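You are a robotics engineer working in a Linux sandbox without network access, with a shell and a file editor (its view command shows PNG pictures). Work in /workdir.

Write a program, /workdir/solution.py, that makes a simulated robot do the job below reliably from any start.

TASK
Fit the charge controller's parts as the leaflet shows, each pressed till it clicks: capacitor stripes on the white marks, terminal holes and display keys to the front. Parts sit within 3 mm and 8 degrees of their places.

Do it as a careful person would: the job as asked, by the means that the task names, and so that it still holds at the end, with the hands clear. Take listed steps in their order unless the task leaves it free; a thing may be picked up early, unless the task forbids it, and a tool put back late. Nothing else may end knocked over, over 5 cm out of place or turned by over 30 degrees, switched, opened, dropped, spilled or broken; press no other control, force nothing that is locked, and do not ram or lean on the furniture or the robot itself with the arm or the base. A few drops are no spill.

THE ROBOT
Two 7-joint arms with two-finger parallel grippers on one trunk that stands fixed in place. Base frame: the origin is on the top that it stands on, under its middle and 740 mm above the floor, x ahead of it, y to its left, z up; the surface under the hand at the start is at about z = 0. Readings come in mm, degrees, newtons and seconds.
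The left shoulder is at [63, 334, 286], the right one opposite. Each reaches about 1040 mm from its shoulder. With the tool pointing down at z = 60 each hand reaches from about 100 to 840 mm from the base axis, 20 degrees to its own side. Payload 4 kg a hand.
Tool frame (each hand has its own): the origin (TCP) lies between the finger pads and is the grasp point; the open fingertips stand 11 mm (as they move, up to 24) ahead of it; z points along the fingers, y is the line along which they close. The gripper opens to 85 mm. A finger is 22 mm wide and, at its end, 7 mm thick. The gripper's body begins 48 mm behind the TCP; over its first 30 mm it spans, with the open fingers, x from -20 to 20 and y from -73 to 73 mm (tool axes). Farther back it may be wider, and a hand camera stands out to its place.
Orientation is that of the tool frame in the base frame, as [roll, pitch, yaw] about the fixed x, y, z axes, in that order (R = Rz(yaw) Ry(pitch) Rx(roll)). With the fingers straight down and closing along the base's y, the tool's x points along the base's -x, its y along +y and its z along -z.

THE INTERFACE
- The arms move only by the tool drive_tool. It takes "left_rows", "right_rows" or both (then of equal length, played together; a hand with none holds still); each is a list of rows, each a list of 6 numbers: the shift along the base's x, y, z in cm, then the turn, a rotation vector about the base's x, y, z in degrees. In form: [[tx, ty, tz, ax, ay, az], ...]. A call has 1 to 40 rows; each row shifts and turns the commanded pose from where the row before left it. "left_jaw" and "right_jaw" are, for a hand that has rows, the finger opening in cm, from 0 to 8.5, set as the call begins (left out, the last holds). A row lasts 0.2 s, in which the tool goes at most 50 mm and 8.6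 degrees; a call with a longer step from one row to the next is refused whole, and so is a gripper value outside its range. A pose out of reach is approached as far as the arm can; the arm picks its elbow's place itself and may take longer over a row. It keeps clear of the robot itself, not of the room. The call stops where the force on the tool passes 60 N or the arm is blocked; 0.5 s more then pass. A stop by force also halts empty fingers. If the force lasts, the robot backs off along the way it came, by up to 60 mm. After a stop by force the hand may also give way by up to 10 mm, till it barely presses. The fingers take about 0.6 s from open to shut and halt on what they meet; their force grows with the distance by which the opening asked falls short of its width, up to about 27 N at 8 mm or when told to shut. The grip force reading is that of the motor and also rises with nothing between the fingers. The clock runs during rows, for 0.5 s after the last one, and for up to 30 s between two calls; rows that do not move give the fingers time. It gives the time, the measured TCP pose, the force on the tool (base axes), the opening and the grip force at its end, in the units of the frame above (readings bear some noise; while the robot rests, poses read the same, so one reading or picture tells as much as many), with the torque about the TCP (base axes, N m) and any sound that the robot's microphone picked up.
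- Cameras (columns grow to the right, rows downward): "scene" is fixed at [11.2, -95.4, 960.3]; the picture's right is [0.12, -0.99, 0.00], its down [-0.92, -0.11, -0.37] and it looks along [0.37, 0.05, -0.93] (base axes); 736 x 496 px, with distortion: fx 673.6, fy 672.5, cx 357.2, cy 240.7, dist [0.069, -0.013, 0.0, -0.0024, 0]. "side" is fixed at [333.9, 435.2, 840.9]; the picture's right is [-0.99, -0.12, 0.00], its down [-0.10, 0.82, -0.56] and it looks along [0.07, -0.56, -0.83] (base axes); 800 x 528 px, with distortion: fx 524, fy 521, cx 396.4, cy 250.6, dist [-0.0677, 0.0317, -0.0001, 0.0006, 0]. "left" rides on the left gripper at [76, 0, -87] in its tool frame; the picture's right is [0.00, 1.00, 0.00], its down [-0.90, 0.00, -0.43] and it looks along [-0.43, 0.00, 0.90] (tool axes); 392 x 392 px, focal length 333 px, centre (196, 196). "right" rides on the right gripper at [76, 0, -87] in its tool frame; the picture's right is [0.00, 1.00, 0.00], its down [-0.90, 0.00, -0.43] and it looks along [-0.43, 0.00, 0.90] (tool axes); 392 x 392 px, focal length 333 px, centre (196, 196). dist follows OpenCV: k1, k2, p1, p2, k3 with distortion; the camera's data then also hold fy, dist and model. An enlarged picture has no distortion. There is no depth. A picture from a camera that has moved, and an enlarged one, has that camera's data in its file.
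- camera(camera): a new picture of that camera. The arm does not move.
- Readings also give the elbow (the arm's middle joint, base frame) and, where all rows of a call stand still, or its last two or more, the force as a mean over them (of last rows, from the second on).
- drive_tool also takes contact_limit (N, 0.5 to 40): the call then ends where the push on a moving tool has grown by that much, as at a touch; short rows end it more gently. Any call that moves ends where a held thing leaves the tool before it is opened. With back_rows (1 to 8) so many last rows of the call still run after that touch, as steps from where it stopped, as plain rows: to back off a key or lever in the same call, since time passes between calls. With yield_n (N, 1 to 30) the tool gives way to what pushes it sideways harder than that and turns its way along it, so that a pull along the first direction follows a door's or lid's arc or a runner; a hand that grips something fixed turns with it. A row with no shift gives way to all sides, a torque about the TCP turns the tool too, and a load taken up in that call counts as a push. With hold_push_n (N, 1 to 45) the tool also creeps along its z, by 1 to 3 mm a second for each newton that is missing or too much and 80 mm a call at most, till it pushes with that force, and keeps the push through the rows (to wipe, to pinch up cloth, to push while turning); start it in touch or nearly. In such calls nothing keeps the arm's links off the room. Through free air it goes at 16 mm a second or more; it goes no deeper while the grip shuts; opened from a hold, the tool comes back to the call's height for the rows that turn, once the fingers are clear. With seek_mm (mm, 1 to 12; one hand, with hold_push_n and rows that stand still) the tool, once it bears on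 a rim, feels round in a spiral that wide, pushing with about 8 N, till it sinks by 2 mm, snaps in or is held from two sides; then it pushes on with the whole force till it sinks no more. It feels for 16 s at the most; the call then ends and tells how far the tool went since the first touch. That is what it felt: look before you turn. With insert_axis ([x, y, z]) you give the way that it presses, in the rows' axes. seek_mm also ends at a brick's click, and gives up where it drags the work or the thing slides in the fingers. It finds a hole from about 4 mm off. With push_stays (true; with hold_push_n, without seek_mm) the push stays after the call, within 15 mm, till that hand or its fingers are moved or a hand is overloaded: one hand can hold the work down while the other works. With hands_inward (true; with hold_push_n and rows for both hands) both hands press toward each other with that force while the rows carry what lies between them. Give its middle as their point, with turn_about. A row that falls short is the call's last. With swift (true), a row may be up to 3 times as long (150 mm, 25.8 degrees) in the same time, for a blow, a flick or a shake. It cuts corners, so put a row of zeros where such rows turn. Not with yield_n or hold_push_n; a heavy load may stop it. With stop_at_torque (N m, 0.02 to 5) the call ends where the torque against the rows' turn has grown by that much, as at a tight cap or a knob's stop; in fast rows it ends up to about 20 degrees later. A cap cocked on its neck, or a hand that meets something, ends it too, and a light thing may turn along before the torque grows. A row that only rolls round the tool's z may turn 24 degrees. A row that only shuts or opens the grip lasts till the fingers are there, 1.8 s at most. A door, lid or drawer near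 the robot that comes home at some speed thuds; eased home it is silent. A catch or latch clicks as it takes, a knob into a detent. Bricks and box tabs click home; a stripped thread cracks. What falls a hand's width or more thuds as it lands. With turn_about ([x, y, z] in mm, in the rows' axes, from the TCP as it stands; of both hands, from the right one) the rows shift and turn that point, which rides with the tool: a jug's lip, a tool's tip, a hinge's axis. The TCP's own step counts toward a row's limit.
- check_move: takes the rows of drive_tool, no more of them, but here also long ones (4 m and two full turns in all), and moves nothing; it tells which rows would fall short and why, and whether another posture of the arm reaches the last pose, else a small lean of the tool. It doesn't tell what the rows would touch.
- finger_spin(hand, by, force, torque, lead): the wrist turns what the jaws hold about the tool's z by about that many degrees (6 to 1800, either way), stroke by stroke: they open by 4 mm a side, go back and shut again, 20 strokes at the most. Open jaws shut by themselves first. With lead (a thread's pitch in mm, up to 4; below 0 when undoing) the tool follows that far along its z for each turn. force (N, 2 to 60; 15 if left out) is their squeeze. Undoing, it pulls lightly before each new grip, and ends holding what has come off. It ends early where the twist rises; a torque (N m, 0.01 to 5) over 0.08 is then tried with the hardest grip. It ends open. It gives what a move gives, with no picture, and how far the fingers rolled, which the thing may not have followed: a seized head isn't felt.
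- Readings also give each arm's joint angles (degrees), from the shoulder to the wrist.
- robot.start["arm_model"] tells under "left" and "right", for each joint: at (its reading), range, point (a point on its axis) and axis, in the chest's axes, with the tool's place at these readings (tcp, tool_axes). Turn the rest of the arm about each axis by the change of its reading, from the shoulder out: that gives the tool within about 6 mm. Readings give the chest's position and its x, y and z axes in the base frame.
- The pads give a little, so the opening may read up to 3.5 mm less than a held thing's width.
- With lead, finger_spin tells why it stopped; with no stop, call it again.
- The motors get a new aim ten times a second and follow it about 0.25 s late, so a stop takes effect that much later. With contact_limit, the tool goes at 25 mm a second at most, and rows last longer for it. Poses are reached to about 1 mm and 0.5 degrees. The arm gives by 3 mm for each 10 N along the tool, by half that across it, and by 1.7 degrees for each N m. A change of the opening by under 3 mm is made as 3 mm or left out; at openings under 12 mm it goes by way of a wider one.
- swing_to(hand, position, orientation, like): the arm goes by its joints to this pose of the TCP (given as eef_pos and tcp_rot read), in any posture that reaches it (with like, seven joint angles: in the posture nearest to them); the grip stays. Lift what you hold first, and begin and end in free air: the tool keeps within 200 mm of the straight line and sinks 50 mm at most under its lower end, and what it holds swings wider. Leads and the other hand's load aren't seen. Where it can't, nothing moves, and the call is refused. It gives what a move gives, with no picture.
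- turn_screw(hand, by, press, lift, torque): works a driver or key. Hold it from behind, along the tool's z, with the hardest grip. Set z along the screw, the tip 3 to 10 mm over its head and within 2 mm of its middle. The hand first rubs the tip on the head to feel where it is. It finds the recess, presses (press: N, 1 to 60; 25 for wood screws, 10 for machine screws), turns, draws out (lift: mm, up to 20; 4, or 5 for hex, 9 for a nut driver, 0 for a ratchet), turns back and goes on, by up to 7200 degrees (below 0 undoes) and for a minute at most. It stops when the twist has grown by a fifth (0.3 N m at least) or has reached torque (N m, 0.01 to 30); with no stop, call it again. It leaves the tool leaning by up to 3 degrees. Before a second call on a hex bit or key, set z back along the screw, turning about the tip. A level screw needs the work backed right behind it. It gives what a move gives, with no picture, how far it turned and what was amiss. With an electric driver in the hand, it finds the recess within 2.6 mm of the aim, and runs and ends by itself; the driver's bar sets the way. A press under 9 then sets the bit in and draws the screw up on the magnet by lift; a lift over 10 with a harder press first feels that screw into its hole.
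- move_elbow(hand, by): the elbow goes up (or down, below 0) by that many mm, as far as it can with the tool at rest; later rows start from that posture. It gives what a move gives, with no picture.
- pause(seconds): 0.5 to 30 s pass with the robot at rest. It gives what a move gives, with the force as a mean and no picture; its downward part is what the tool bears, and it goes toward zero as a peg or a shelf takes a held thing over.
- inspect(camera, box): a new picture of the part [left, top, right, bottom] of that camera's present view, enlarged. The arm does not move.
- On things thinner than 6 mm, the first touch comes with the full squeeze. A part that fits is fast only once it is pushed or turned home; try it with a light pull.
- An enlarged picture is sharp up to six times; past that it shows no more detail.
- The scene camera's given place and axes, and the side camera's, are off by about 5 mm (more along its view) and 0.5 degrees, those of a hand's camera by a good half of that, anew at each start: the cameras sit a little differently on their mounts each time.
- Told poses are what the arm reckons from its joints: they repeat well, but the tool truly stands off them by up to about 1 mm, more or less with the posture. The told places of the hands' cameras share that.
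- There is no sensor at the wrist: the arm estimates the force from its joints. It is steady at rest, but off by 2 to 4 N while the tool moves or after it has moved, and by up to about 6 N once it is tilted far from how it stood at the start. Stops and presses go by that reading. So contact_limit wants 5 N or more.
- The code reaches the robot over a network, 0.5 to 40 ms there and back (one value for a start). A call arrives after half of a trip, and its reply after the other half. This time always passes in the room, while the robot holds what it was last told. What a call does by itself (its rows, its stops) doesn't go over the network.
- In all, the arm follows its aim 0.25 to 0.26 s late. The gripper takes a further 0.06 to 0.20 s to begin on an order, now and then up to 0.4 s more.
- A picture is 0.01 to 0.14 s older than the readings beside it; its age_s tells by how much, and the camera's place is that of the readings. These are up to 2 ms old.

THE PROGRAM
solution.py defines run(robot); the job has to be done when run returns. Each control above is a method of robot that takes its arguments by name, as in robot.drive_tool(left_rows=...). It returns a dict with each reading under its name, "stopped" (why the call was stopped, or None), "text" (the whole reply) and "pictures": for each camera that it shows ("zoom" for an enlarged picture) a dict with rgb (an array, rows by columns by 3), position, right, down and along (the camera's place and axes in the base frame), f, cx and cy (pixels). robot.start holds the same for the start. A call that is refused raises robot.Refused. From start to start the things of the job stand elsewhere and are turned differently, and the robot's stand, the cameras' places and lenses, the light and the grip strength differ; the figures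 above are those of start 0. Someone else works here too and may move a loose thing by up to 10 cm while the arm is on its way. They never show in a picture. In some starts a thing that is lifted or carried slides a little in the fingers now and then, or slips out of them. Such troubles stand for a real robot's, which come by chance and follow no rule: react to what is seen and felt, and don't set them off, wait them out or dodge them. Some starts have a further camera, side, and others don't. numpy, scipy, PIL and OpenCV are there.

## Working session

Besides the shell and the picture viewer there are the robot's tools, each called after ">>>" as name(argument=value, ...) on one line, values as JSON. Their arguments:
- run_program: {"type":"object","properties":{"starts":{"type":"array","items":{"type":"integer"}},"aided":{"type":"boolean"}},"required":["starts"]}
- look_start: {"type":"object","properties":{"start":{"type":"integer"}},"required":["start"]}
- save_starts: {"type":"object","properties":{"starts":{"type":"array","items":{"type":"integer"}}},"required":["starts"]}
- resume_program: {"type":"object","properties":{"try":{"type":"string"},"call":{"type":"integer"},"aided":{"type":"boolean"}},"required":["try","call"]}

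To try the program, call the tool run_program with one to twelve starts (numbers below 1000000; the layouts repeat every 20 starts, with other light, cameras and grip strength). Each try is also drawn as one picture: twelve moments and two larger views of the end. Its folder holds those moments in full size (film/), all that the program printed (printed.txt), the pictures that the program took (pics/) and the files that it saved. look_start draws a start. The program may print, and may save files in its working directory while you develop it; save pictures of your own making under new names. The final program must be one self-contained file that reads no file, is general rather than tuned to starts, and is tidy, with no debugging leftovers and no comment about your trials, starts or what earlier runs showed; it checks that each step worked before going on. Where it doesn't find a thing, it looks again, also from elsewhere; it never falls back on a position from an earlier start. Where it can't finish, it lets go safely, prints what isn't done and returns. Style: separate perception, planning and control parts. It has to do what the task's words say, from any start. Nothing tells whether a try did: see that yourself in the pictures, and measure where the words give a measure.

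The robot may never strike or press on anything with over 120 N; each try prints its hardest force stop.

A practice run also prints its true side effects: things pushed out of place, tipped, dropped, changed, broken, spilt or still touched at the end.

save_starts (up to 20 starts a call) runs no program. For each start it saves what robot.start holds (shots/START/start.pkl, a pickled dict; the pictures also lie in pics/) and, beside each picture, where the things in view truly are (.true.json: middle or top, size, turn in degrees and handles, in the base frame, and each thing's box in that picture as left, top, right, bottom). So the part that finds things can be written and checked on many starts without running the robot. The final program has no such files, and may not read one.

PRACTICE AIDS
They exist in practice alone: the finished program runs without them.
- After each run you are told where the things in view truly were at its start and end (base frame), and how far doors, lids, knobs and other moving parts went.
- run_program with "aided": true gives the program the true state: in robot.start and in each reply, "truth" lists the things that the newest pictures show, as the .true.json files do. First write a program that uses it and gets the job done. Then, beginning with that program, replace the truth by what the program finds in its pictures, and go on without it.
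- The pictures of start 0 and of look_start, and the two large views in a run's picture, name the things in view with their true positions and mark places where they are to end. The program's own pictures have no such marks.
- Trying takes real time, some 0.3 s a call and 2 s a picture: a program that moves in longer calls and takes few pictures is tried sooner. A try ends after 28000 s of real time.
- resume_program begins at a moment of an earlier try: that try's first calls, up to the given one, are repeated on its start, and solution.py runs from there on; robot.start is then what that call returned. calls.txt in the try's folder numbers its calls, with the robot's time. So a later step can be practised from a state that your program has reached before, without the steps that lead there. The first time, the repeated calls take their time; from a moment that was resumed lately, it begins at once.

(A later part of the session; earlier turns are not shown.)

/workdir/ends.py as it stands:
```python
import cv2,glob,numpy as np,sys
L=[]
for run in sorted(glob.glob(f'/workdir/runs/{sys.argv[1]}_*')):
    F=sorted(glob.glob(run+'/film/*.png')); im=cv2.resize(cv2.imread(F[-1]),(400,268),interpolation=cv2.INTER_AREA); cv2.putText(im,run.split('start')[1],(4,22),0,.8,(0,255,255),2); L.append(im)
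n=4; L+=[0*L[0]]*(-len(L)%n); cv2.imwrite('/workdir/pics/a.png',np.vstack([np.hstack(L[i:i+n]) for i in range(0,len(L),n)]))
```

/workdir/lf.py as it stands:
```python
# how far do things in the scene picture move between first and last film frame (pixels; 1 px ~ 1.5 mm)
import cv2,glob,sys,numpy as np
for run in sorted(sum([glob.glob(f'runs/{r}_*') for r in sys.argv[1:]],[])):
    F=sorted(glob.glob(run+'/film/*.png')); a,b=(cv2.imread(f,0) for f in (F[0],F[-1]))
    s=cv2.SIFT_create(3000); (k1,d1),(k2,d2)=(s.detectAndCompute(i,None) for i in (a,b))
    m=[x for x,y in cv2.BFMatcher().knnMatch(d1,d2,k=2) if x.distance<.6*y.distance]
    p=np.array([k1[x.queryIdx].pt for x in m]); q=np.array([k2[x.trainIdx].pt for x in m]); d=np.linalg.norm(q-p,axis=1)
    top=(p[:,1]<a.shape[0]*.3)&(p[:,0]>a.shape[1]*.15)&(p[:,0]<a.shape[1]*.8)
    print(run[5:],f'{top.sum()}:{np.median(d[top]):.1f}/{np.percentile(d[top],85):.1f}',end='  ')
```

View /workdir/pics/knobs.png

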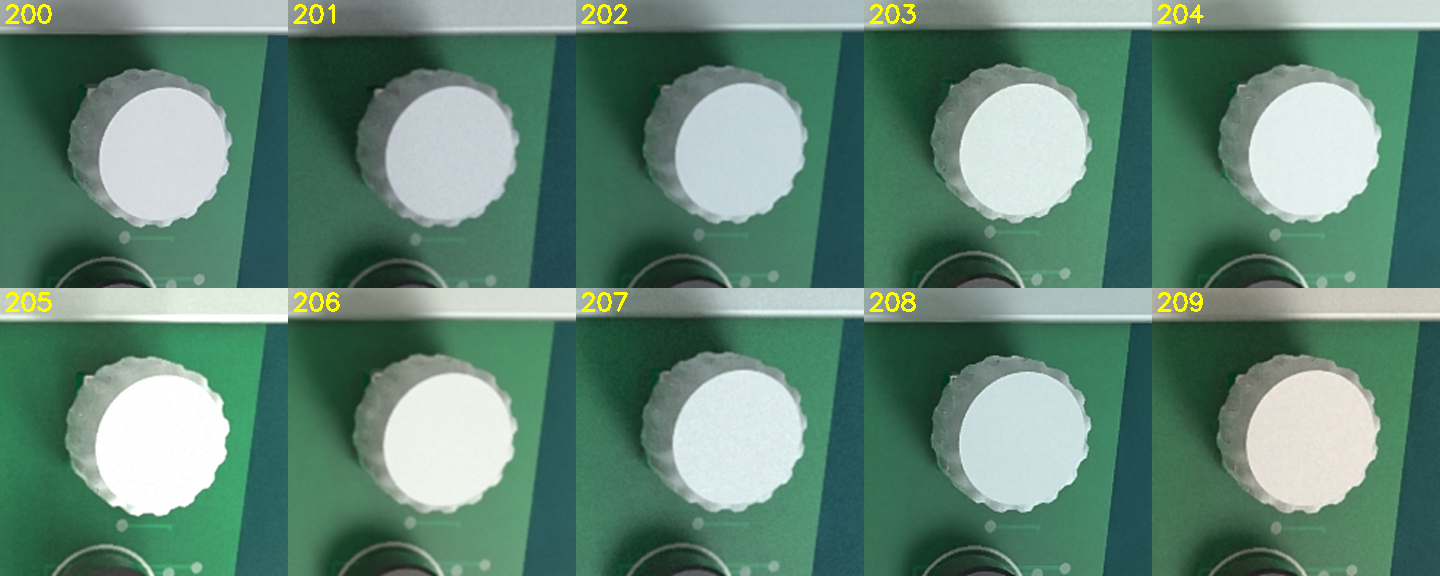

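>>> run_program(starts=[252,253,254,255,256,257,258,259,3401,4509,5614,6708])

```text
start 252: the program ran to its end; ended at 687 s after 395 calls; force stops 0; side effects: none; picture: runs/037_start252/film.png
truly, at the start (base frame, mm): red fuse middle [344.0, -292.0, 15.0], turned -120.0 degrees; yellow fuse middle [348.0, 190.0, 15.0], turned -75.0 degrees; buzzer middle [369.0, -249.0, 15.0], turned -120.0 degrees; display module middle [367.0, -363.0, 14.0], turned -120.0 degrees; green terminal block middle [361.0, 142.0, 15.0], turned 105.0 degrees; grey terminal block middle [401.0, 204.0, 15.0], turned -75.0 degrees; blue terminal block middle [334.0, 238.0, 15.0], turned -75.0 degrees; menu knob middle [319.0, -336.0, 20.0], turned -120.0 degrees; relay middle [387.0, 253.0, 21.0], turned -75.0 degrees; relay middle [414.0, 156.0, 21.0], turned 105.0 degrees; ring choke middle [416.0, -276.0, 24.0], turned -120.0 degrees; heat sink middle [439.0, -347.0, 25.0], turned -120.0 degrees; heat sink middle [414.0, -390.0, 25.0], turned -120.0 degrees; capacitor middle [440.0, 267.0, 25.0], turned -75.0 degrees; capacitor middle [454.0, 219.0, 25.0], turned 105.0 degrees; capacitor middle [464.0, -303.0, 25.0], turned -120.0 degrees
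truly, at the end (base frame, mm): red fuse middle [295.0, -66.0, 43.0], turned -90.0 degrees; yellow fuse middle [295.0, -94.0, 43.0], turned -90.0 degrees; buzzer middle [295.0, -119.0, 33.0], turned -90.0 degrees; display module middle [337.0, -123.0, 40.0], turned -90.0 degrees; green terminal block middle [295.0, 21.0, 43.0], turned -90.0 degrees; grey terminal block middle [295.0, -6.0, 43.0], turned -90.0 degrees; blue terminal block middle [295.0, -33.0, 43.0], turned -90.0 degrees; menu knob middle [295.0, -142.0, 48.0], turned -90.0 degrees; relay middle [337.0, 12.0, 39.0], turned -90.0 degrees; relay middle [337.0, -30.0, 39.0], turned -90.0 degrees; ring choke middle [337.0, -72.0, 42.0], turned -90.0 degrees; heat sink middle [377.0, -85.0, 43.0], turned -90.0 degrees; heat sink middle [377.0, -127.0, 43.0], turned -90.0 degrees; capacitor middle [377.0, 18.0, 43.0], turned -90.0 degrees; capacitor middle [377.0, -13.0, 43.0], turned -90.0 degrees; capacitor middle [377.0, -43.0, 43.0], turned -90.0 degrees
All parts are fitted.

start 253: the program ran to its end; ended at 1555 s after 753 calls; force stops 0; side effects: none; picture: runs/037_start253/film.png
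truly, at the start (base frame, mm): red fuse middle [237.0, -277.0, 15.0], turned -129.0 degrees; yellow fuse middle [210.0, 147.0, 15.0], turned -83.0 degrees; buzzer middle [269.0, -238.0, 15.0], turned -129.0 degrees; display module middle [248.0, -350.0, 14.0], turned -129.0 degrees; green terminal block middle [216.0, 98.0, 15.0], turned 97.0 degrees; grey terminal block middle [264.0, 154.0, 15.0], turned -83.0 degrees; blue terminal block middle [203.0, 197.0, 15.0], turned -83.0 degrees; menu knob middle [206.0, -315.0, 20.0], turned -129.0 degrees; relay middle [258.0, 204.0, 21.0], turned -83.0 degrees; relay middle [270.0, 105.0, 21.0], turned 97.0 degrees; ring choke middle [311.0, -273.0, 24.0], turned -129.0 degrees; heat sink middle [322.0, -346.0, 25.0], turned -129.0 degrees; heat sink middle [291.0, -385.0, 25.0], turned -129.0 degrees; capacitor middle [312.0, 211.0, 25.0], turned -83.0 degrees; capacitor middle [319.0, 161.0, 25.0], turned 97.0 degrees; capacitor middle [354.0, -308.0, 25.0], turned -129.0 degrees
truly, at the end (base frame, mm): red fuse middle [295.0, -65.0, 43.0], turned -90.0 degrees; yellow fuse middle [295.0, -94.0, 43.0], turned 90.0 degrees; buzzer middle [295.0, -118.0, 33.0], turned -90.0 degrees; display module middle [337.0, -123.0, 40.0], turned -90.0 degrees; green terminal block middle [295.0, 20.0, 43.0], turned -90.0 degrees; grey terminal block middle [295.0, -7.0, 43.0], turned -90.0 degrees; blue terminal block middle [295.0, -34.0, 43.0], turned -90.0 degrees; menu knob middle [295.0, -142.0, 48.0], turned -91.0 degrees; relay middle [337.0, 12.0, 39.0], turned -90.0 degrees; relay middle [337.0, -30.0, 39.0], turned -90.0 degrees; ring choke middle [337.0, -72.0, 42.0], turned -90.0 degrees; heat sink middle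 [377.0, -85.0, 43.0], turned -90.0 degrees; heat sink middle [377.0, -128.0, 43.0], turned -90.0 degrees; capacitor middle [377.0, 18.0, 43.0], turned -90.0 degrees; capacitor middle [377.0, -12.0, 43.0], turned -90.0 degrees; capacitor middle [377.0, -43.0, 43.0], turned -91.0 degrees
yellow fuse: it slipped out of the fingers
yellow fuse: it has turned in the fingers
yellow fuse: it has turned in the fingers
All parts are fitted.

start 254: the program ran to its end; ended at 660 s after 381 calls; force stops 0; side effects: none; picture: runs/037_start254/film.png
truly, at the start (base frame, mm): red fuse middle [244.0, -304.0, 15.0], turned -88.0 degrees; yellow fuse middle [246.0, 169.0, 15.0], turned -54.0 degrees; buzzer middle [243.0, -254.0, 15.0], turned -88.0 degrees; display module middle [301.0, -352.0, 14.0], turned -88.0 degrees; green terminal block middle [275.0, 128.0, 15.0], turned 126.0 degrees; grey terminal block middle [290.0, 201.0, 15.0], turned -54.0 degrees; blue terminal block middle [216.0, 209.0, 15.0], turned -54.0 degrees; menu knob middle [246.0, -354.0, 20.0], turned -88.0 degrees; relay middle [261.0, 241.0, 21.0], turned -54.0 degrees; relay middle [320.0, 160.0, 21.0], turned 126.0 degrees; ring choke middle [297.0, -252.0, 24.0], turned -88.0 degrees; heat sink middle [354.0, -300.0, 25.0], turned -88.0 degrees; heat sink middle [356.0, -350.0, 25.0], turned -88.0 degrees; capacitor middle [305.0, 274.0, 25.0], turned -54.0 degrees; capacitor middle [335.0, 233.0, 25.0], turned 126.0 degrees; capacitor middle [352.0, -250.0, 25.0], turned -88.0 degrees
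truly, at the end (base frame, mm): red fuse middle [295.0, -65.0, 43.0], turned -90.0 degrees; yellow fuse middle [295.0, -94.0, 43.0], turned -90.0 degrees; buzzer middle [295.0, -118.0, 33.0], turned -90.0 degrees; display module middle [337.0, -123.0, 40.0], turned -90.0 degrees; green terminal block middle [295.0, 21.0, 43.0], turned -90.0 degrees; grey terminal block middle [295.0, -6.0, 43.0], turned -90.0 degrees; blue terminal block middle [295.0, -33.0, 43.0], turned -90.0 degrees; menu knob middle [295.0, -142.0, 48.0], turned -90.0 degrees; relay middle [337.0, 13.0, 39.0], turned -90.0 degrees; relay middle [337.0, -29.0, 39.0], turned -90.0 degrees; ring choke middle [337.0, -71.0, 42.0], turned -90.0 degrees; heat sink middle [377.0, -85.0, 43.0], turned -90.0 degrees; heat sink middle [377.0, -127.0, 43.0], turned -90.0 degrees; capacitor middle [377.0, 19.0, 43.0], turned -90.0 degrees; capacitor middle [377.0, -12.0, 43.0], turned -90.0 degrees; capacitor middle [377.0, -43.0, 43.0], turned -90.0 degrees
All parts are fitted.

start 255: the program ran to its end; ended at 682 s after 387 calls; force stops 0; side effects: none; picture: runs/037_start255/film.png
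truly, at the start (base frame, mm): red fuse middle [203.0, -312.0, 15.0], turned -90.0 degrees; yellow fuse middle [203.0, 149.0, 15.0], turned -59.0 degrees; buzzer middle [202.0, -262.0, 15.0], turned -90.0 degrees; display module middle [258.0, -362.0, 14.0], turned -90.0 degrees; green terminal block middle [229.0, 106.0, 15.0], turned 121.0 degrees; grey terminal block middle [250.0, 177.0, 15.0], turned -59.0 degrees; blue terminal block middle [177.0, 191.0, 15.0], turned -59.0 degrees; menu knob middle [203.0, -362.0, 20.0], turned -90.0 degrees; relay middle [224.0, 220.0, 21.0], turned -59.0 degrees; relay middle [276.0, 134.0, 21.0], turned 121.0 degrees; ring choke middle [257.0, -262.0, 24.0], turned -90.0 degrees; heat sink middle [313.0, -311.0, 25.0], turned -90.0 degrees; heat sink middle [313.0, -361.0, 25.0], turned -90.0 degrees; capacitor middle [272.0, 248.0, 25.0], turned -59.0 degrees; capacitor middle [297.0, 205.0, 25.0], turned 121.0 degrees; capacitor middle [312.0, -261.0, 25.0], turned -90.0 degrees
truly, at the end (base frame, mm): red fuse middle [295.0, -65.0, 43.0], turned -90.0 degrees; yellow fuse middle [295.0, -94.0, 43.0], turned -90.0 degrees; buzzer middle [295.0, -118.0, 33.0], turned -90.0 degrees; display module middle [337.0, -123.0, 40.0], turned -90.0 degrees; green terminal block middle [295.0, 20.0, 43.0], turned -90.0 degrees; grey terminal block middle [295.0, -6.0, 43.0], turned -90.0 degrees; blue terminal block middle [295.0, -33.0, 43.0], turned -90.0 degrees; menu knob middle [295.0, -142.0, 48.0], turned -90.0 degrees; relay middle [337.0, 12.0, 39.0], turned -90.0 degrees; relay middle [337.0, -30.0, 39.0], turned -90.0 degrees; ring choke middle [337.0, -71.0, 42.0], turned -90.0 degrees; heat sink middle [377.0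, -86.0, 43.0], turned -90.0 degrees; heat sink middle [377.0, -127.0, 43.0], turned -90.0 degrees; capacitor middle [377.0, 18.0, 43.0], turned -90.0 degrees; capacitor middle [377.0, -12.0, 43.0], turned -90.0 degrees; capacitor middle [377.0, -43.0, 43.0], turned -90.0 degrees
All parts are fitted.

start 256: the program ran to its end; ended at 678 s after 388 calls; force stops 0; side effects: none; picture: runs/037_start256/film.png
truly, at the start (base frame, mm): red fuse middle [289.0, -285.0, 15.0], turned -93.0 degrees; yellow fuse middle [235.0, 206.0, 15.0], turned -91.0 degrees; buzzer middle [292.0, -236.0, 15.0], turned -93.0 degrees; display module middle [341.0, -339.0, 14.0], turned -93.0 degrees; green terminal block middle [234.0, 156.0, 15.0], turned 89.0 degrees; grey terminal block middle [290.0, 205.0, 15.0], turned -91.0 degrees; blue terminal block middle [236.0, 256.0, 15.0], turned -91.0 degrees; menu knob middle [286.0, -335.0, 20.0], turned -93.0 degrees; relay middle [291.0, 255.0, 21.0], turned -91.0 degrees; relay middle [289.0, 155.0, 21.0], turned 89.0 degrees; ring choke middle [347.0, -239.0, 24.0], turned -93.0 degrees; heat sink middle [399.0, -292.0, 25.0], turned -93.0 degrees; heat sink middle [396.0, -342.0, 25.0], turned -93.0 degrees; capacitor middle [346.0, 255.0, 25.0], turned -91.0 degrees; capacitor middle [345.0, 205.0, 25.0], turned 89.0 degrees; capacitor middle [402.0, -242.0, 25.0], turned -93.0 degrees
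truly, at the end (base frame, mm): red fuse middle [295.0, -65.0, 43.0], turned -90.0 degrees; yellow fuse middle [295.0, -94.0, 43.0], turned -90.0 degrees; buzzer middle [295.0, -118.0, 33.0], turned -90.0 degrees; display module middle [337.0, -123.0, 40.0], turned -90.0 degrees; green terminal block middle [295.0, 21.0, 43.0], turned -90.0 degrees; grey terminal block middle [295.0, -6.0, 43.0], turned -90.0 degrees; blue terminal block middle [295.0, -33.0, 43.0], turned -90.0 degrees; menu knob middle [295.0, -142.0, 48.0], turned -90.0 degrees; relay middle [337.0, 13.0, 39.0], turned -90.0 degrees; relay middle [337.0, -29.0, 39.0], turned -90.0 degrees; ring choke middle [337.0, -71.0, 42.0], turned -90.0 degrees; heat sink middle [377.0, -85.0, 43.0], turned -90.0 degrees; heat sink middle [377.0, -127.0, 43.0], turned -90.0 degrees; capacitor middle [377.0, 19.0, 43.0], turned -90.0 degrees; capacitor middle [377.0, -12.0, 43.0], turned -90.0 degrees; capacitor middle [377.0, -43.0, 43.0], turned -90.0 degrees
All parts are fitted.

start 257: the program ran to its end; ended at 1523 s after 710 calls; force stops 0; side effects: none; picture: runs/037_start257/film.png
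truly, at the start (base frame, mm): red fuse middle [214.0, -332.0, 15.0], turned -63.0 degrees; yellow fuse middle [363.0, 172.0, 15.0], turned -89.0 degrees; buzzer middle [191.0, -288.0, 15.0], turned -63.0 degrees; display module middle [285.0, -352.0, 14.0], turned -63.0 degrees; green terminal block middle [365.0, 122.0, 15.0], turned 91.0 degrees; grey terminal block middle [418.0, 173.0, 15.0], turned -89.0 degrees; blue terminal block middle [362.0, 222.0, 15.0], turned -89.0 degrees; menu knob middle [237.0, -377.0, 20.0], turned -63.0 degrees; relay middle [417.0, 223.0, 21.0], turned -89.0 degrees; relay middle [420.0, 123.0, 21.0], turned 91.0 degrees; ring choke middle [239.0, -263.0, 24.0], turned -63.0 degrees; heat sink middle [311.0, -282.0, 25.0], turned -63.0 degrees; heat sink middle [334.0, -326.0, 25.0], turned -63.0 degrees; capacitor middle [472.0, 225.0, 25.0], turned -89.0 degrees; capacitor middle [473.0, 175.0, 25.0], turned 91.0 degrees; capacitor middle [288.0, -237.0, 25.0], turned -63.0 degrees
truly, at the end (base frame, mm): red fuse middle [295.0, -65.0, 43.0], turned -90.0 degrees; yellow fuse middle [295.0, -94.0, 43.0], turned -90.0 degrees; buzzer middle [295.0, -118.0, 33.0], turned -90.0 degrees; display module middle [337.0, -123.0, 40.0], turned -89.0 degrees; green terminal block middle [295.0, 21.0, 43.0], turned -90.0 degrees; grey terminal block middle [295.0, -6.0, 43.0], turned -90.0 degrees; blue terminal block middle [295.0, -33.0, 43.0], turned -90.0 degrees; menu knob middle [295.0, -142.0, 48.0], turned -90.0 degrees; relay middle [337.0, 13.0, 39.0], turned -90.0 degrees; relay middle [337.0, -29.0, 39.0], turned -90.0 degrees; ring choke middle [337.0, -71.0, 42.0], turned -90.0 degrees; heat sink middle [377.0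, -85.0, 43.0], turned -90.0 degrees; heat sink middle [377.0, -127.0, 43.0], turned -90.0 degrees; capacitor middle [377.0, 19.0, 43.0], turned -90.0 degrees; capacitor middle [377.0, -12.0, 43.0], turned -90.0 degrees; capacitor middle [377.0, -43.0, 43.0], turned -90.0 degrees
heat sink: it is not between the fingers
heat sink: it does not go in
All parts are fitted.

start 258: the program ran to its end; ended at 938 s after 488 calls; force stops 0; side effects: none; picture: runs/037_start258/film.png
truly, at the start (base frame, mm): red fuse middle [330.0, -347.0, 15.0], turned -66.0 degrees; yellow fuse middle [263.0, 197.0, 15.0], turned -89.0 degrees; buzzer middle [310.0, -301.0, 15.0], turned -66.0 degrees; display module middle [401.0, -370.0, 14.0], turned -66.0 degrees; green terminal block middle [264.0, 147.0, 15.0], turned 91.0 degrees; grey terminal block middle [318.0, 198.0, 15.0], turned -89.0 degrees; blue terminal block middle [263.0, 247.0, 15.0], turned -89.0 degrees; menu knob middle [351.0, -392.0, 20.0], turned -66.0 degrees; relay middle [318.0, 248.0, 21.0], turned -89.0 degrees; relay middle [319.0, 148.0, 21.0], turned 91.0 degrees; ring choke middle [360.0, -279.0, 24.0], turned -66.0 degrees; heat sink middle [431.0, -302.0, 25.0], turned -66.0 degrees; heat sink middle [451.0, -348.0, 25.0], turned -66.0 degrees; capacitor middle [373.0, 249.0, 25.0], turned -89.0 degrees; capacitor middle [373.0, 199.0, 25.0], turned 91.0 degrees; capacitor middle [411.0, -256.0, 25.0], turned -66.0 degrees
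truly, at the end (base frame, mm): red fuse middle [295.0, -65.0, 43.0], turned -90.0 degrees; yellow fuse middle [295.0, -94.0, 43.0], turned -90.0 degrees; buzzer middle [295.0, -118.0, 33.0], turned -90.0 degrees; display module middle [337.0, -123.0, 40.0], turned -90.0 degrees; green terminal block middle [295.0, 21.0, 43.0], turned -90.0 degrees; grey terminal block middle [295.0, -6.0, 43.0], turned -90.0 degrees; blue terminal block middle [295.0, -33.0, 43.0], turned -90.0 degrees; menu knob middle [295.0, -142.0, 48.0], turned -90.0 degrees; relay middle [337.0, 13.0, 39.0], turned -90.0 degrees; relay middle [337.0, -29.0, 39.0], turned -90.0 degrees; ring choke middle [337.0, -71.0, 42.0], turned -90.0 degrees; heat sink middle [377.0, -85.0, 43.0], turned -90.0 degrees; heat sink middle [377.0, -127.0, 43.0], turned -90.0 degrees; capacitor middle [377.0, 19.0, 43.0], turned -90.0 degrees; capacitor middle [377.0, -12.0, 43.0], turned -90.0 degrees; capacitor middle [377.0, -43.0, 43.0], turned -91.0 degrees
green terminal block: it slipped out of the fingers
All parts are fitted.

start 259: the program ran to its end; ended at 786 s after 425 calls; force stops 0; side effects: none; picture: runs/037_start259/film.png
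truly, at the start (base frame, mm): red fuse middle [340.0, -290.0, 15.0], turned -116.0 degrees; yellow fuse middle [325.0, 174.0, 15.0], turned -70.0 degrees; buzzer middle [362.0, -245.0, 15.0], turned -116.0 degrees; display module middle [367.0, -359.0, 14.0], turned -116.0 degrees; green terminal block middle [341.0, 127.0, 15.0], turned 110.0 degrees; grey terminal block middle [376.0, 193.0, 15.0], turned -70.0 degrees; blue terminal block middle [308.0, 222.0, 15.0], turned -70.0 degrees; menu knob middle [317.0, -335.0, 20.0], turned -116.0 degrees; relay middle [360.0, 240.0, 21.0], turned -70.0 degrees; relay middle [393.0, 146.0, 21.0], turned 110.0 degrees; ring choke middle [411.0, -269.0, 24.0], turned -116.0 degrees; heat sink middle [438.0, -339.0, 25.0], turned -116.0 degrees; heat sink middle [416.0, -383.0, 25.0], turned -116.0 degrees; capacitor middle [411.0, 258.0, 25.0], turned -70.0 degrees; capacitor middle [428.0, 211.0, 25.0], turned 110.0 degrees; capacitor middle [460.0, -294.0, 25.0], turned -116.0 degrees
truly, at the end (base frame, mm): red fuse middle [295.0, -65.0, 43.0], turned -90.0 degrees; yellow fuse middle [295.0, -94.0, 43.0], turned -90.0 degrees; buzzer middle [295.0, -118.0, 33.0], turned -90.0 degrees; display module middle [337.0, -123.0, 40.0], turned -90.0 degrees; green terminal block middle [295.0, 21.0, 43.0], turned -90.0 degrees; grey terminal block middle [295.0, -6.0, 43.0], turned -90.0 degrees; blue terminal block middle [295.0, -33.0, 43.0], turned -90.0 degrees; menu knob middle [295.0, -142.0, 48.0], turned -150.0 degrees; relay middle [337.0, 13.0, 39.0], turned -90.0 degrees; relay middle [337.0, -29.0, 39.0], turned -90.0 degrees; ring choke middle [337.0, -71.0, 42.0], turned -90.0 degrees; heat sink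 middle [377.0, -85.0, 43.0], turned -90.0 degrees; heat sink middle [377.0, -127.0, 43.0], turned -90.0 degrees; capacitor middle [377.0, 19.0, 43.0], turned -90.0 degrees; capacitor middle [377.0, -12.0, 43.0], turned -90.0 degrees; capacitor middle [377.0, -43.0, 43.0], turned -90.0 degrees
menu knob: it is not between the fingers
All parts are fitted.

start 3401: the program ran to its end; ended at 681 s after 391 calls; force stops 0; side effects: none; picture: runs/037_start3401/film.png
truly, at the start (base frame, mm): red fuse middle [247.0, -295.0, 15.0], turned -116.0 degrees; yellow fuse middle [180.0, 197.0, 15.0], turned -88.0 degrees; buzzer middle [269.0, -250.0, 15.0], turned -116.0 degrees; display module middle [274.0, -364.0, 14.0], turned -116.0 degrees; green terminal block middle [182.0, 147.0, 15.0], turned 92.0 degrees; grey terminal block middle [235.0, 198.0, 15.0], turned -88.0 degrees; blue terminal block middle [179.0, 247.0, 15.0], turned -88.0 degrees; menu knob middle [224.0, -339.0, 20.0], turned -116.0 degrees; relay middle [234.0, 248.0, 21.0], turned -88.0 degrees; relay middle [237.0, 148.0, 21.0], turned 92.0 degrees; ring choke middle [318.0, -274.0, 24.0], turned -116.0 degrees; heat sink middle [345.0, -344.0, 25.0], turned -116.0 degrees; heat sink middle [323.0, -388.0, 25.0], turned -116.0 degrees; capacitor middle [289.0, 250.0, 25.0], turned -88.0 degrees; capacitor middle [290.0, 200.0, 25.0], turned 92.0 degrees; capacitor middle [367.0, -299.0, 25.0], turned -116.0 degrees
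truly, at the end (base frame, mm): red fuse middle [295.0, -65.0, 43.0], turned -90.0 degrees; yellow fuse middle [295.0, -94.0, 43.0], turned -90.0 degrees; buzzer middle [295.0, -119.0, 33.0], turned -90.0 degrees; display module middle [337.0, -123.0, 40.0], turned -90.0 degrees; green terminal block middle [295.0, 21.0, 43.0], turned -90.0 degrees; grey terminal block middle [295.0, -7.0, 43.0], turned -90.0 degrees; blue terminal block middle [295.0, -34.0, 43.0], turned -90.0 degrees; menu knob middle [295.0, -142.0, 48.0], turned -90.0 degrees; relay middle [337.0, 12.0, 39.0], turned -90.0 degrees; relay middle [337.0, -30.0, 39.0], turned -90.0 degrees; ring choke middle [337.0, -72.0, 42.0], turned -90.0 degrees; heat sink middle [377.0, -85.0, 43.0], turned -90.0 degrees; heat sink middle [377.0, -128.0, 43.0], turned -90.0 degrees; capacitor middle [377.0, 19.0, 43.0], turned -90.0 degrees; capacitor middle [377.0, -13.0, 43.0], turned -90.0 degrees; capacitor middle [377.0, -43.0, 43.0], turned -90.0 degrees
All parts are fitted.

start 4509: the program ran to its end; ended at 676 s after 392 calls; force stops 0; side effects: none; picture: runs/037_start4509/film.png
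truly, at the start (base frame, mm): red fuse middle [276.0, -321.0, 15.0], turned -75.0 degrees; yellow fuse middle [328.0, 203.0, 15.0], turned -85.0 degrees; buzzer middle [263.0, -273.0, 15.0], turned -75.0 degrees; display module middle [341.0, -356.0, 14.0], turned -75.0 degrees; green terminal block middle [332.0, 153.0, 15.0], turned 95.0 degrees; grey terminal block middle [383.0, 208.0, 15.0], turned -85.0 degrees; blue terminal block middle [324.0, 253.0, 15.0], turned -85.0 degrees; menu knob middle [288.0, -370.0, 20.0], turned -75.0 degrees; relay middle [378.0, 258.0, 21.0], turned -85.0 degrees; relay middle [387.0, 158.0, 21.0], turned 95.0 degrees; ring choke middle [316.0, -259.0, 24.0], turned -75.0 degrees; heat sink middle [382.0, -294.0, 25.0], turned -75.0 degrees; heat sink middle [395.0, -342.0, 25.0], turned -75.0 degrees; capacitor middle [433.0, 262.0, 25.0], turned -85.0 degrees; capacitor middle [438.0, 212.0, 25.0], turned 95.0 degrees; capacitor middle [370.0, -245.0, 25.0], turned -75.0 degrees
truly, at the end (base frame, mm): red fuse middle [295.0, -65.0, 43.0], turned -90.0 degrees; yellow fuse middle [295.0, -94.0, 43.0], turned -90.0 degrees; buzzer middle [295.0, -118.0, 33.0], turned -90.0 degrees; display module middle [337.0, -123.0, 40.0], turned -90.0 degrees; green terminal block middle [295.0, 21.0, 43.0], turned -90.0 degrees; grey terminal block middle [295.0, -6.0, 43.0], turned -90.0 degrees; blue terminal block middle [295.0, -33.0, 43.0], turned -90.0 degrees; menu knob middle [295.0, -142.0, 48.0], turned -90.0 degrees; relay middle [337.0, 13.0, 39.0], turned -90.0 degrees; relay middle [337.0, -29.0, 39.0], turned -90.0 degrees; ring choke middle [337.0, -71.0, 42.0], turned -90.0 degrees; heat sink middle [377.0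, -85.0, 43.0], turned -90.0 degrees; heat sink middle [377.0, -127.0, 43.0], turned -90.0 degrees; capacitor middle [377.0, 19.0, 43.0], turned -90.0 degrees; capacitor middle [377.0, -12.0, 43.0], turned -90.0 degrees; capacitor middle [377.0, -43.0, 43.0], turned -90.0 degrees
All parts are fitted.

start 5614: the program ran to its end; ended at 703 s after 395 calls; force stops 0; side effects: none; picture: runs/037_start5614/film.png
truly, at the start (base frame, mm): red fuse middle [244.0, -304.0, 15.0], turned -88.0 degrees; yellow fuse middle [246.0, 169.0, 15.0], turned -54.0 degrees; buzzer middle [243.0, -254.0, 15.0], turned -88.0 degrees; display module middle [301.0, -352.0, 14.0], turned -88.0 degrees; green terminal block middle [275.0, 128.0, 15.0], turned 126.0 degrees; grey terminal block middle [290.0, 201.0, 15.0], turned -54.0 degrees; blue terminal block middle [216.0, 209.0, 15.0], turned -54.0 degrees; menu knob middle [246.0, -354.0, 20.0], turned -88.0 degrees; relay middle [261.0, 241.0, 21.0], turned -54.0 degrees; relay middle [320.0, 160.0, 21.0], turned 126.0 degrees; ring choke middle [297.0, -252.0, 24.0], turned -88.0 degrees; heat sink middle [354.0, -300.0, 25.0], turned -88.0 degrees; heat sink middle [356.0, -350.0, 25.0], turned -88.0 degrees; capacitor middle [305.0, 274.0, 25.0], turned -54.0 degrees; capacitor middle [335.0, 233.0, 25.0], turned 126.0 degrees; capacitor middle [352.0, -250.0, 25.0], turned -88.0 degrees
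truly, at the end (base frame, mm): red fuse middle [295.0, -65.0, 43.0], turned -90.0 degrees; yellow fuse middle [295.0, -94.0, 43.0], turned -90.0 degrees; buzzer middle [295.0, -118.0, 33.0], turned -90.0 degrees; display module middle [337.0, -123.0, 40.0], turned -90.0 degrees; green terminal block middle [295.0, 21.0, 43.0], turned -90.0 degrees; grey terminal block middle [295.0, -6.0, 43.0], turned -90.0 degrees; blue terminal block middle [295.0, -33.0, 43.0], turned -90.0 degrees; menu knob middle [295.0, -142.0, 48.0], turned -90.0 degrees; relay middle [337.0, 13.0, 39.0], turned -90.0 degrees; relay middle [337.0, -29.0, 39.0], turned -90.0 degrees; ring choke middle [337.0, -71.0, 42.0], turned -90.0 degrees; heat sink middle [377.0, -85.0, 43.0], turned -90.0 degrees; heat sink middle [377.0, -127.0, 43.0], turned -89.0 degrees; capacitor middle [377.0, 19.0, 43.0], turned -89.0 degrees; capacitor middle [377.0, -12.0, 43.0], turned -90.0 degrees; capacitor middle [377.0, -43.0, 43.0], turned -90.0 degrees
All parts are fitted.

start 6708: the program ran to its end; ended at 666 s after 388 calls; force stops 0; side effects: none; picture: runs/037_start6708/film.png
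truly, at the start (base frame, mm): red fuse middle [260.0, -310.0, 15.0], turned -104.0 degrees; yellow fuse middle [312.0, 169.0, 15.0], turned -84.0 degrees; buzzer middle [272.0, -262.0, 15.0], turned -104.0 degrees; display module middle [301.0, -372.0, 14.0], turned -104.0 degrees; green terminal block middle [317.0, 119.0, 15.0], turned 96.0 degrees; grey terminal block middle [367.0, 174.0, 15.0], turned -84.0 degrees; blue terminal block middle [308.0, 219.0, 15.0], turned -84.0 degrees; menu knob middle [248.0, -359.0, 20.0], turned -104.0 degrees; relay middle [362.0, 224.0, 21.0], turned -84.0 degrees; relay middle [372.0, 125.0, 21.0], turned 96.0 degrees; ring choke middle [325.0, -275.0, 24.0], turned -104.0 degrees; heat sink middle [367.0, -336.0, 25.0], turned -104.0 degrees; heat sink middle [355.0, -385.0, 25.0], turned -104.0 degrees; capacitor middle [417.0, 230.0, 25.0], turned -84.0 degrees; capacitor middle [422.0, 180.0, 25.0], turned 96.0 degrees; capacitor middle [378.0, -288.0, 25.0], turned -104.0 degrees
truly, at the end (base frame, mm): red fuse middle [295.0, -66.0, 43.0], turned -90.0 degrees; yellow fuse middle [295.0, -94.0, 43.0], turned -90.0 degrees; buzzer middle [295.0, -118.0, 33.0], turned -90.0 degrees; display module middle [337.0, -123.0, 40.0], turned -90.0 degrees; green terminal block middle [295.0, 20.0, 43.0], turned -90.0 degrees; grey terminal block middle [295.0, -7.0, 43.0], turned -90.0 degrees; blue terminal block middle [295.0, -34.0, 43.0], turned -90.0 degrees; menu knob middle [295.0, -143.0, 48.0], turned -90.0 degrees; relay middle [337.0, 12.0, 39.0], turned -90.0 degrees; relay middle [337.0, -30.0, 39.0], turned -90.0 degrees; ring choke middle [337.0, -72.0, 42.0], turned -90.0 degrees; heat sink middle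 [377.0, -85.0, 43.0], turned -90.0 degrees; heat sink middle [377.0, -128.0, 43.0], turned -90.0 degrees; capacitor middle [377.0, 18.0, 43.0], turned -90.0 degrees; capacitor middle [377.0, -13.0, 43.0], turned -90.0 degrees; capacitor middle [377.0, -43.0, 43.0], turned -90.0 degrees
All parts are fitted.
```

```bash
cd /workdir && export OMP_NUM_THREADS=1 && python lf.py 037; python ends.py 037; echo; cmp solution.py keep_036.py && echo same; cmp solution.py runs/037_start252/solution.py && echo same-as-run; for d in runs/036_* runs/037_*; do echo "$d $(grep -c . $d/printed.txt) $(grep -ci 'leant\|blocked' $d/calls.txt)"; done | tr '\n' ';'
```

```text
037_start252 288:0.0/0.1  037_start253 204:0.0/0.1  037_start254 277:0.0/0.1  037_start255 117:0.0/0.1  037_start256 255:0.0/0.1  037_start257 233:0.0/0.1  037_start258 110:0.0/0.1  037_start259 197:0.0/0.1  037_start3401 250:0.0/0.1  037_start4509 279:0.0/0.1  037_start5614 309:0.0/0.1  037_start6708 254:0.0/0.1  
same
same-as-run
runs/036_start240 1 0;runs/036_start241 2 0;runs/036_start242 1 0;runs/036_start243 1 0;runs/036_start244 1 0;runs/036_start245 1 0;runs/036_start246 2 0;runs/036_start247 1 0;runs/036_start248 1 0;runs/036_start249 4 0;runs/036_start250 1 0;runs/036_start251 1 0;runs/037_start252 1 0;runs/037_start253 4 0;runs/037_start254 1 0;runs/037_start255 1 0;runs/037_start256 1 0;runs/037_start257 3 0;runs/037_start258 2 0;runs/037_start259 2 0;runs/037_start3401 1 0;runs/037_start4509 1 0;runs/037_start5614 1 0;runs/037_start6708 1 0;
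```

View /workdir/pics/a.png

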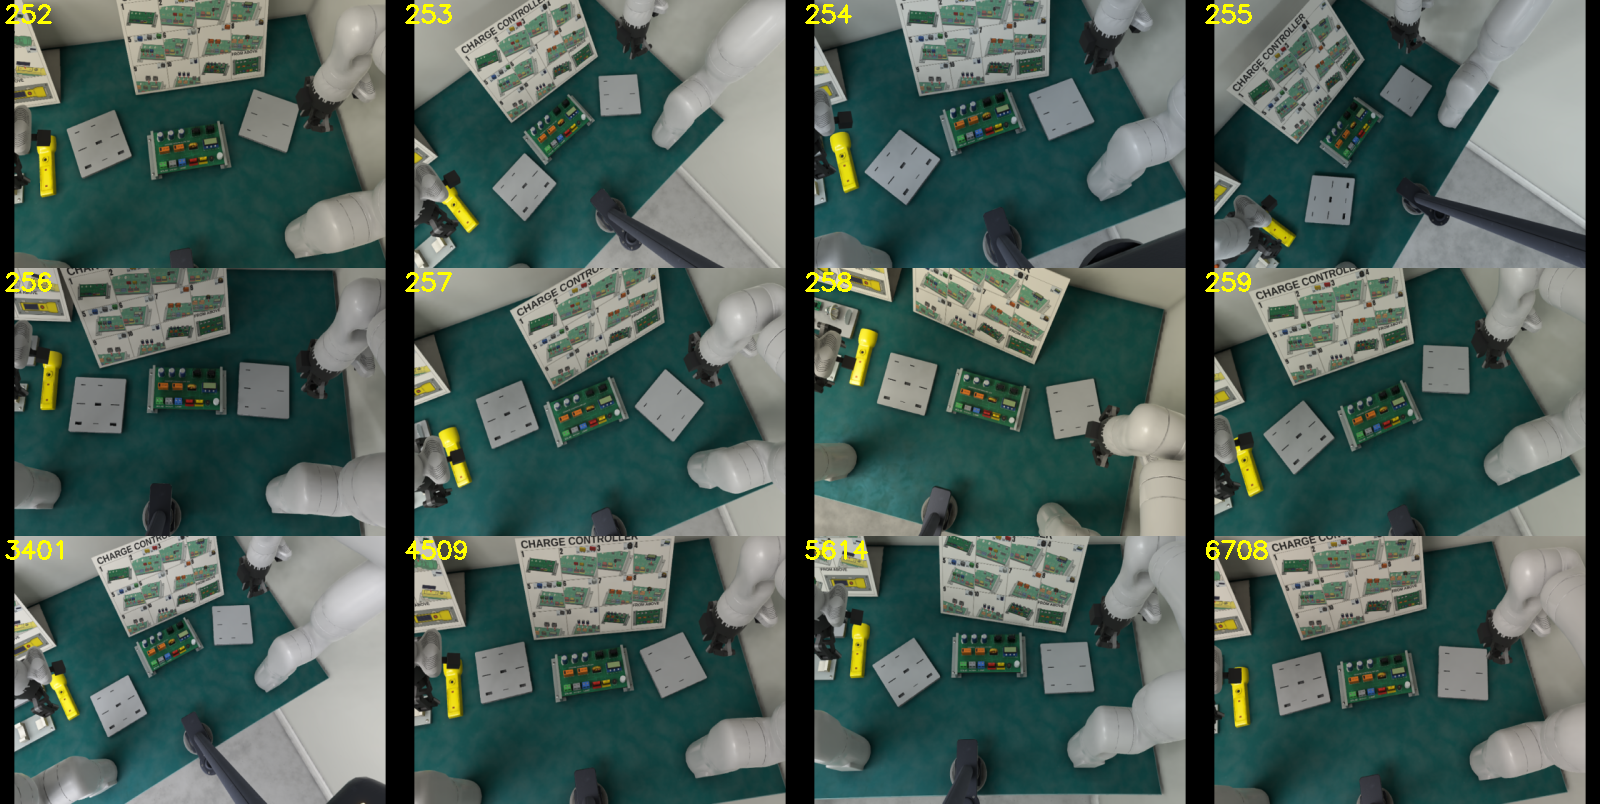

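View /workdir/runs/037_start257/film.png

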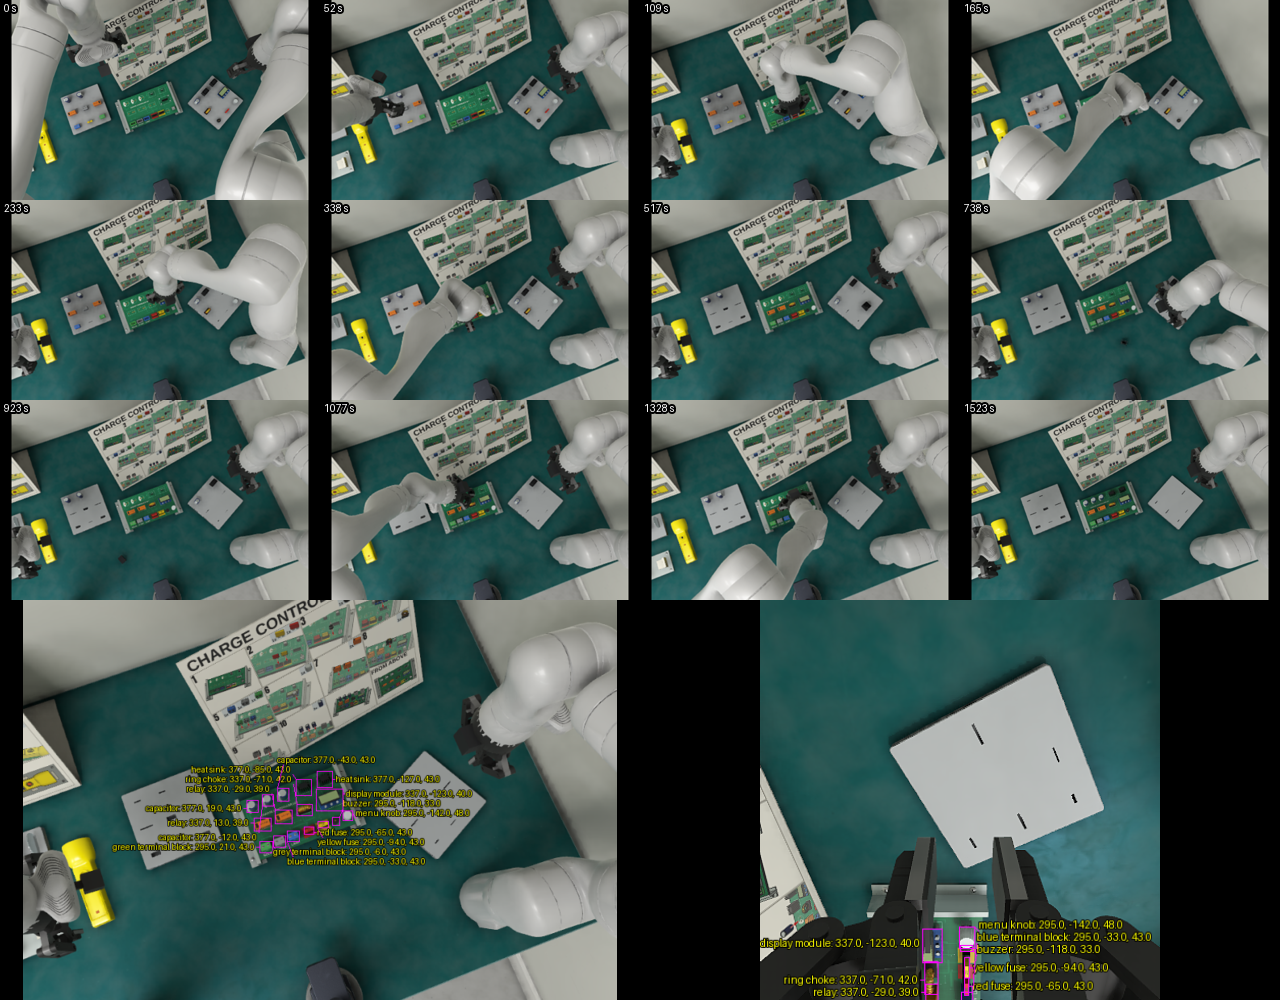

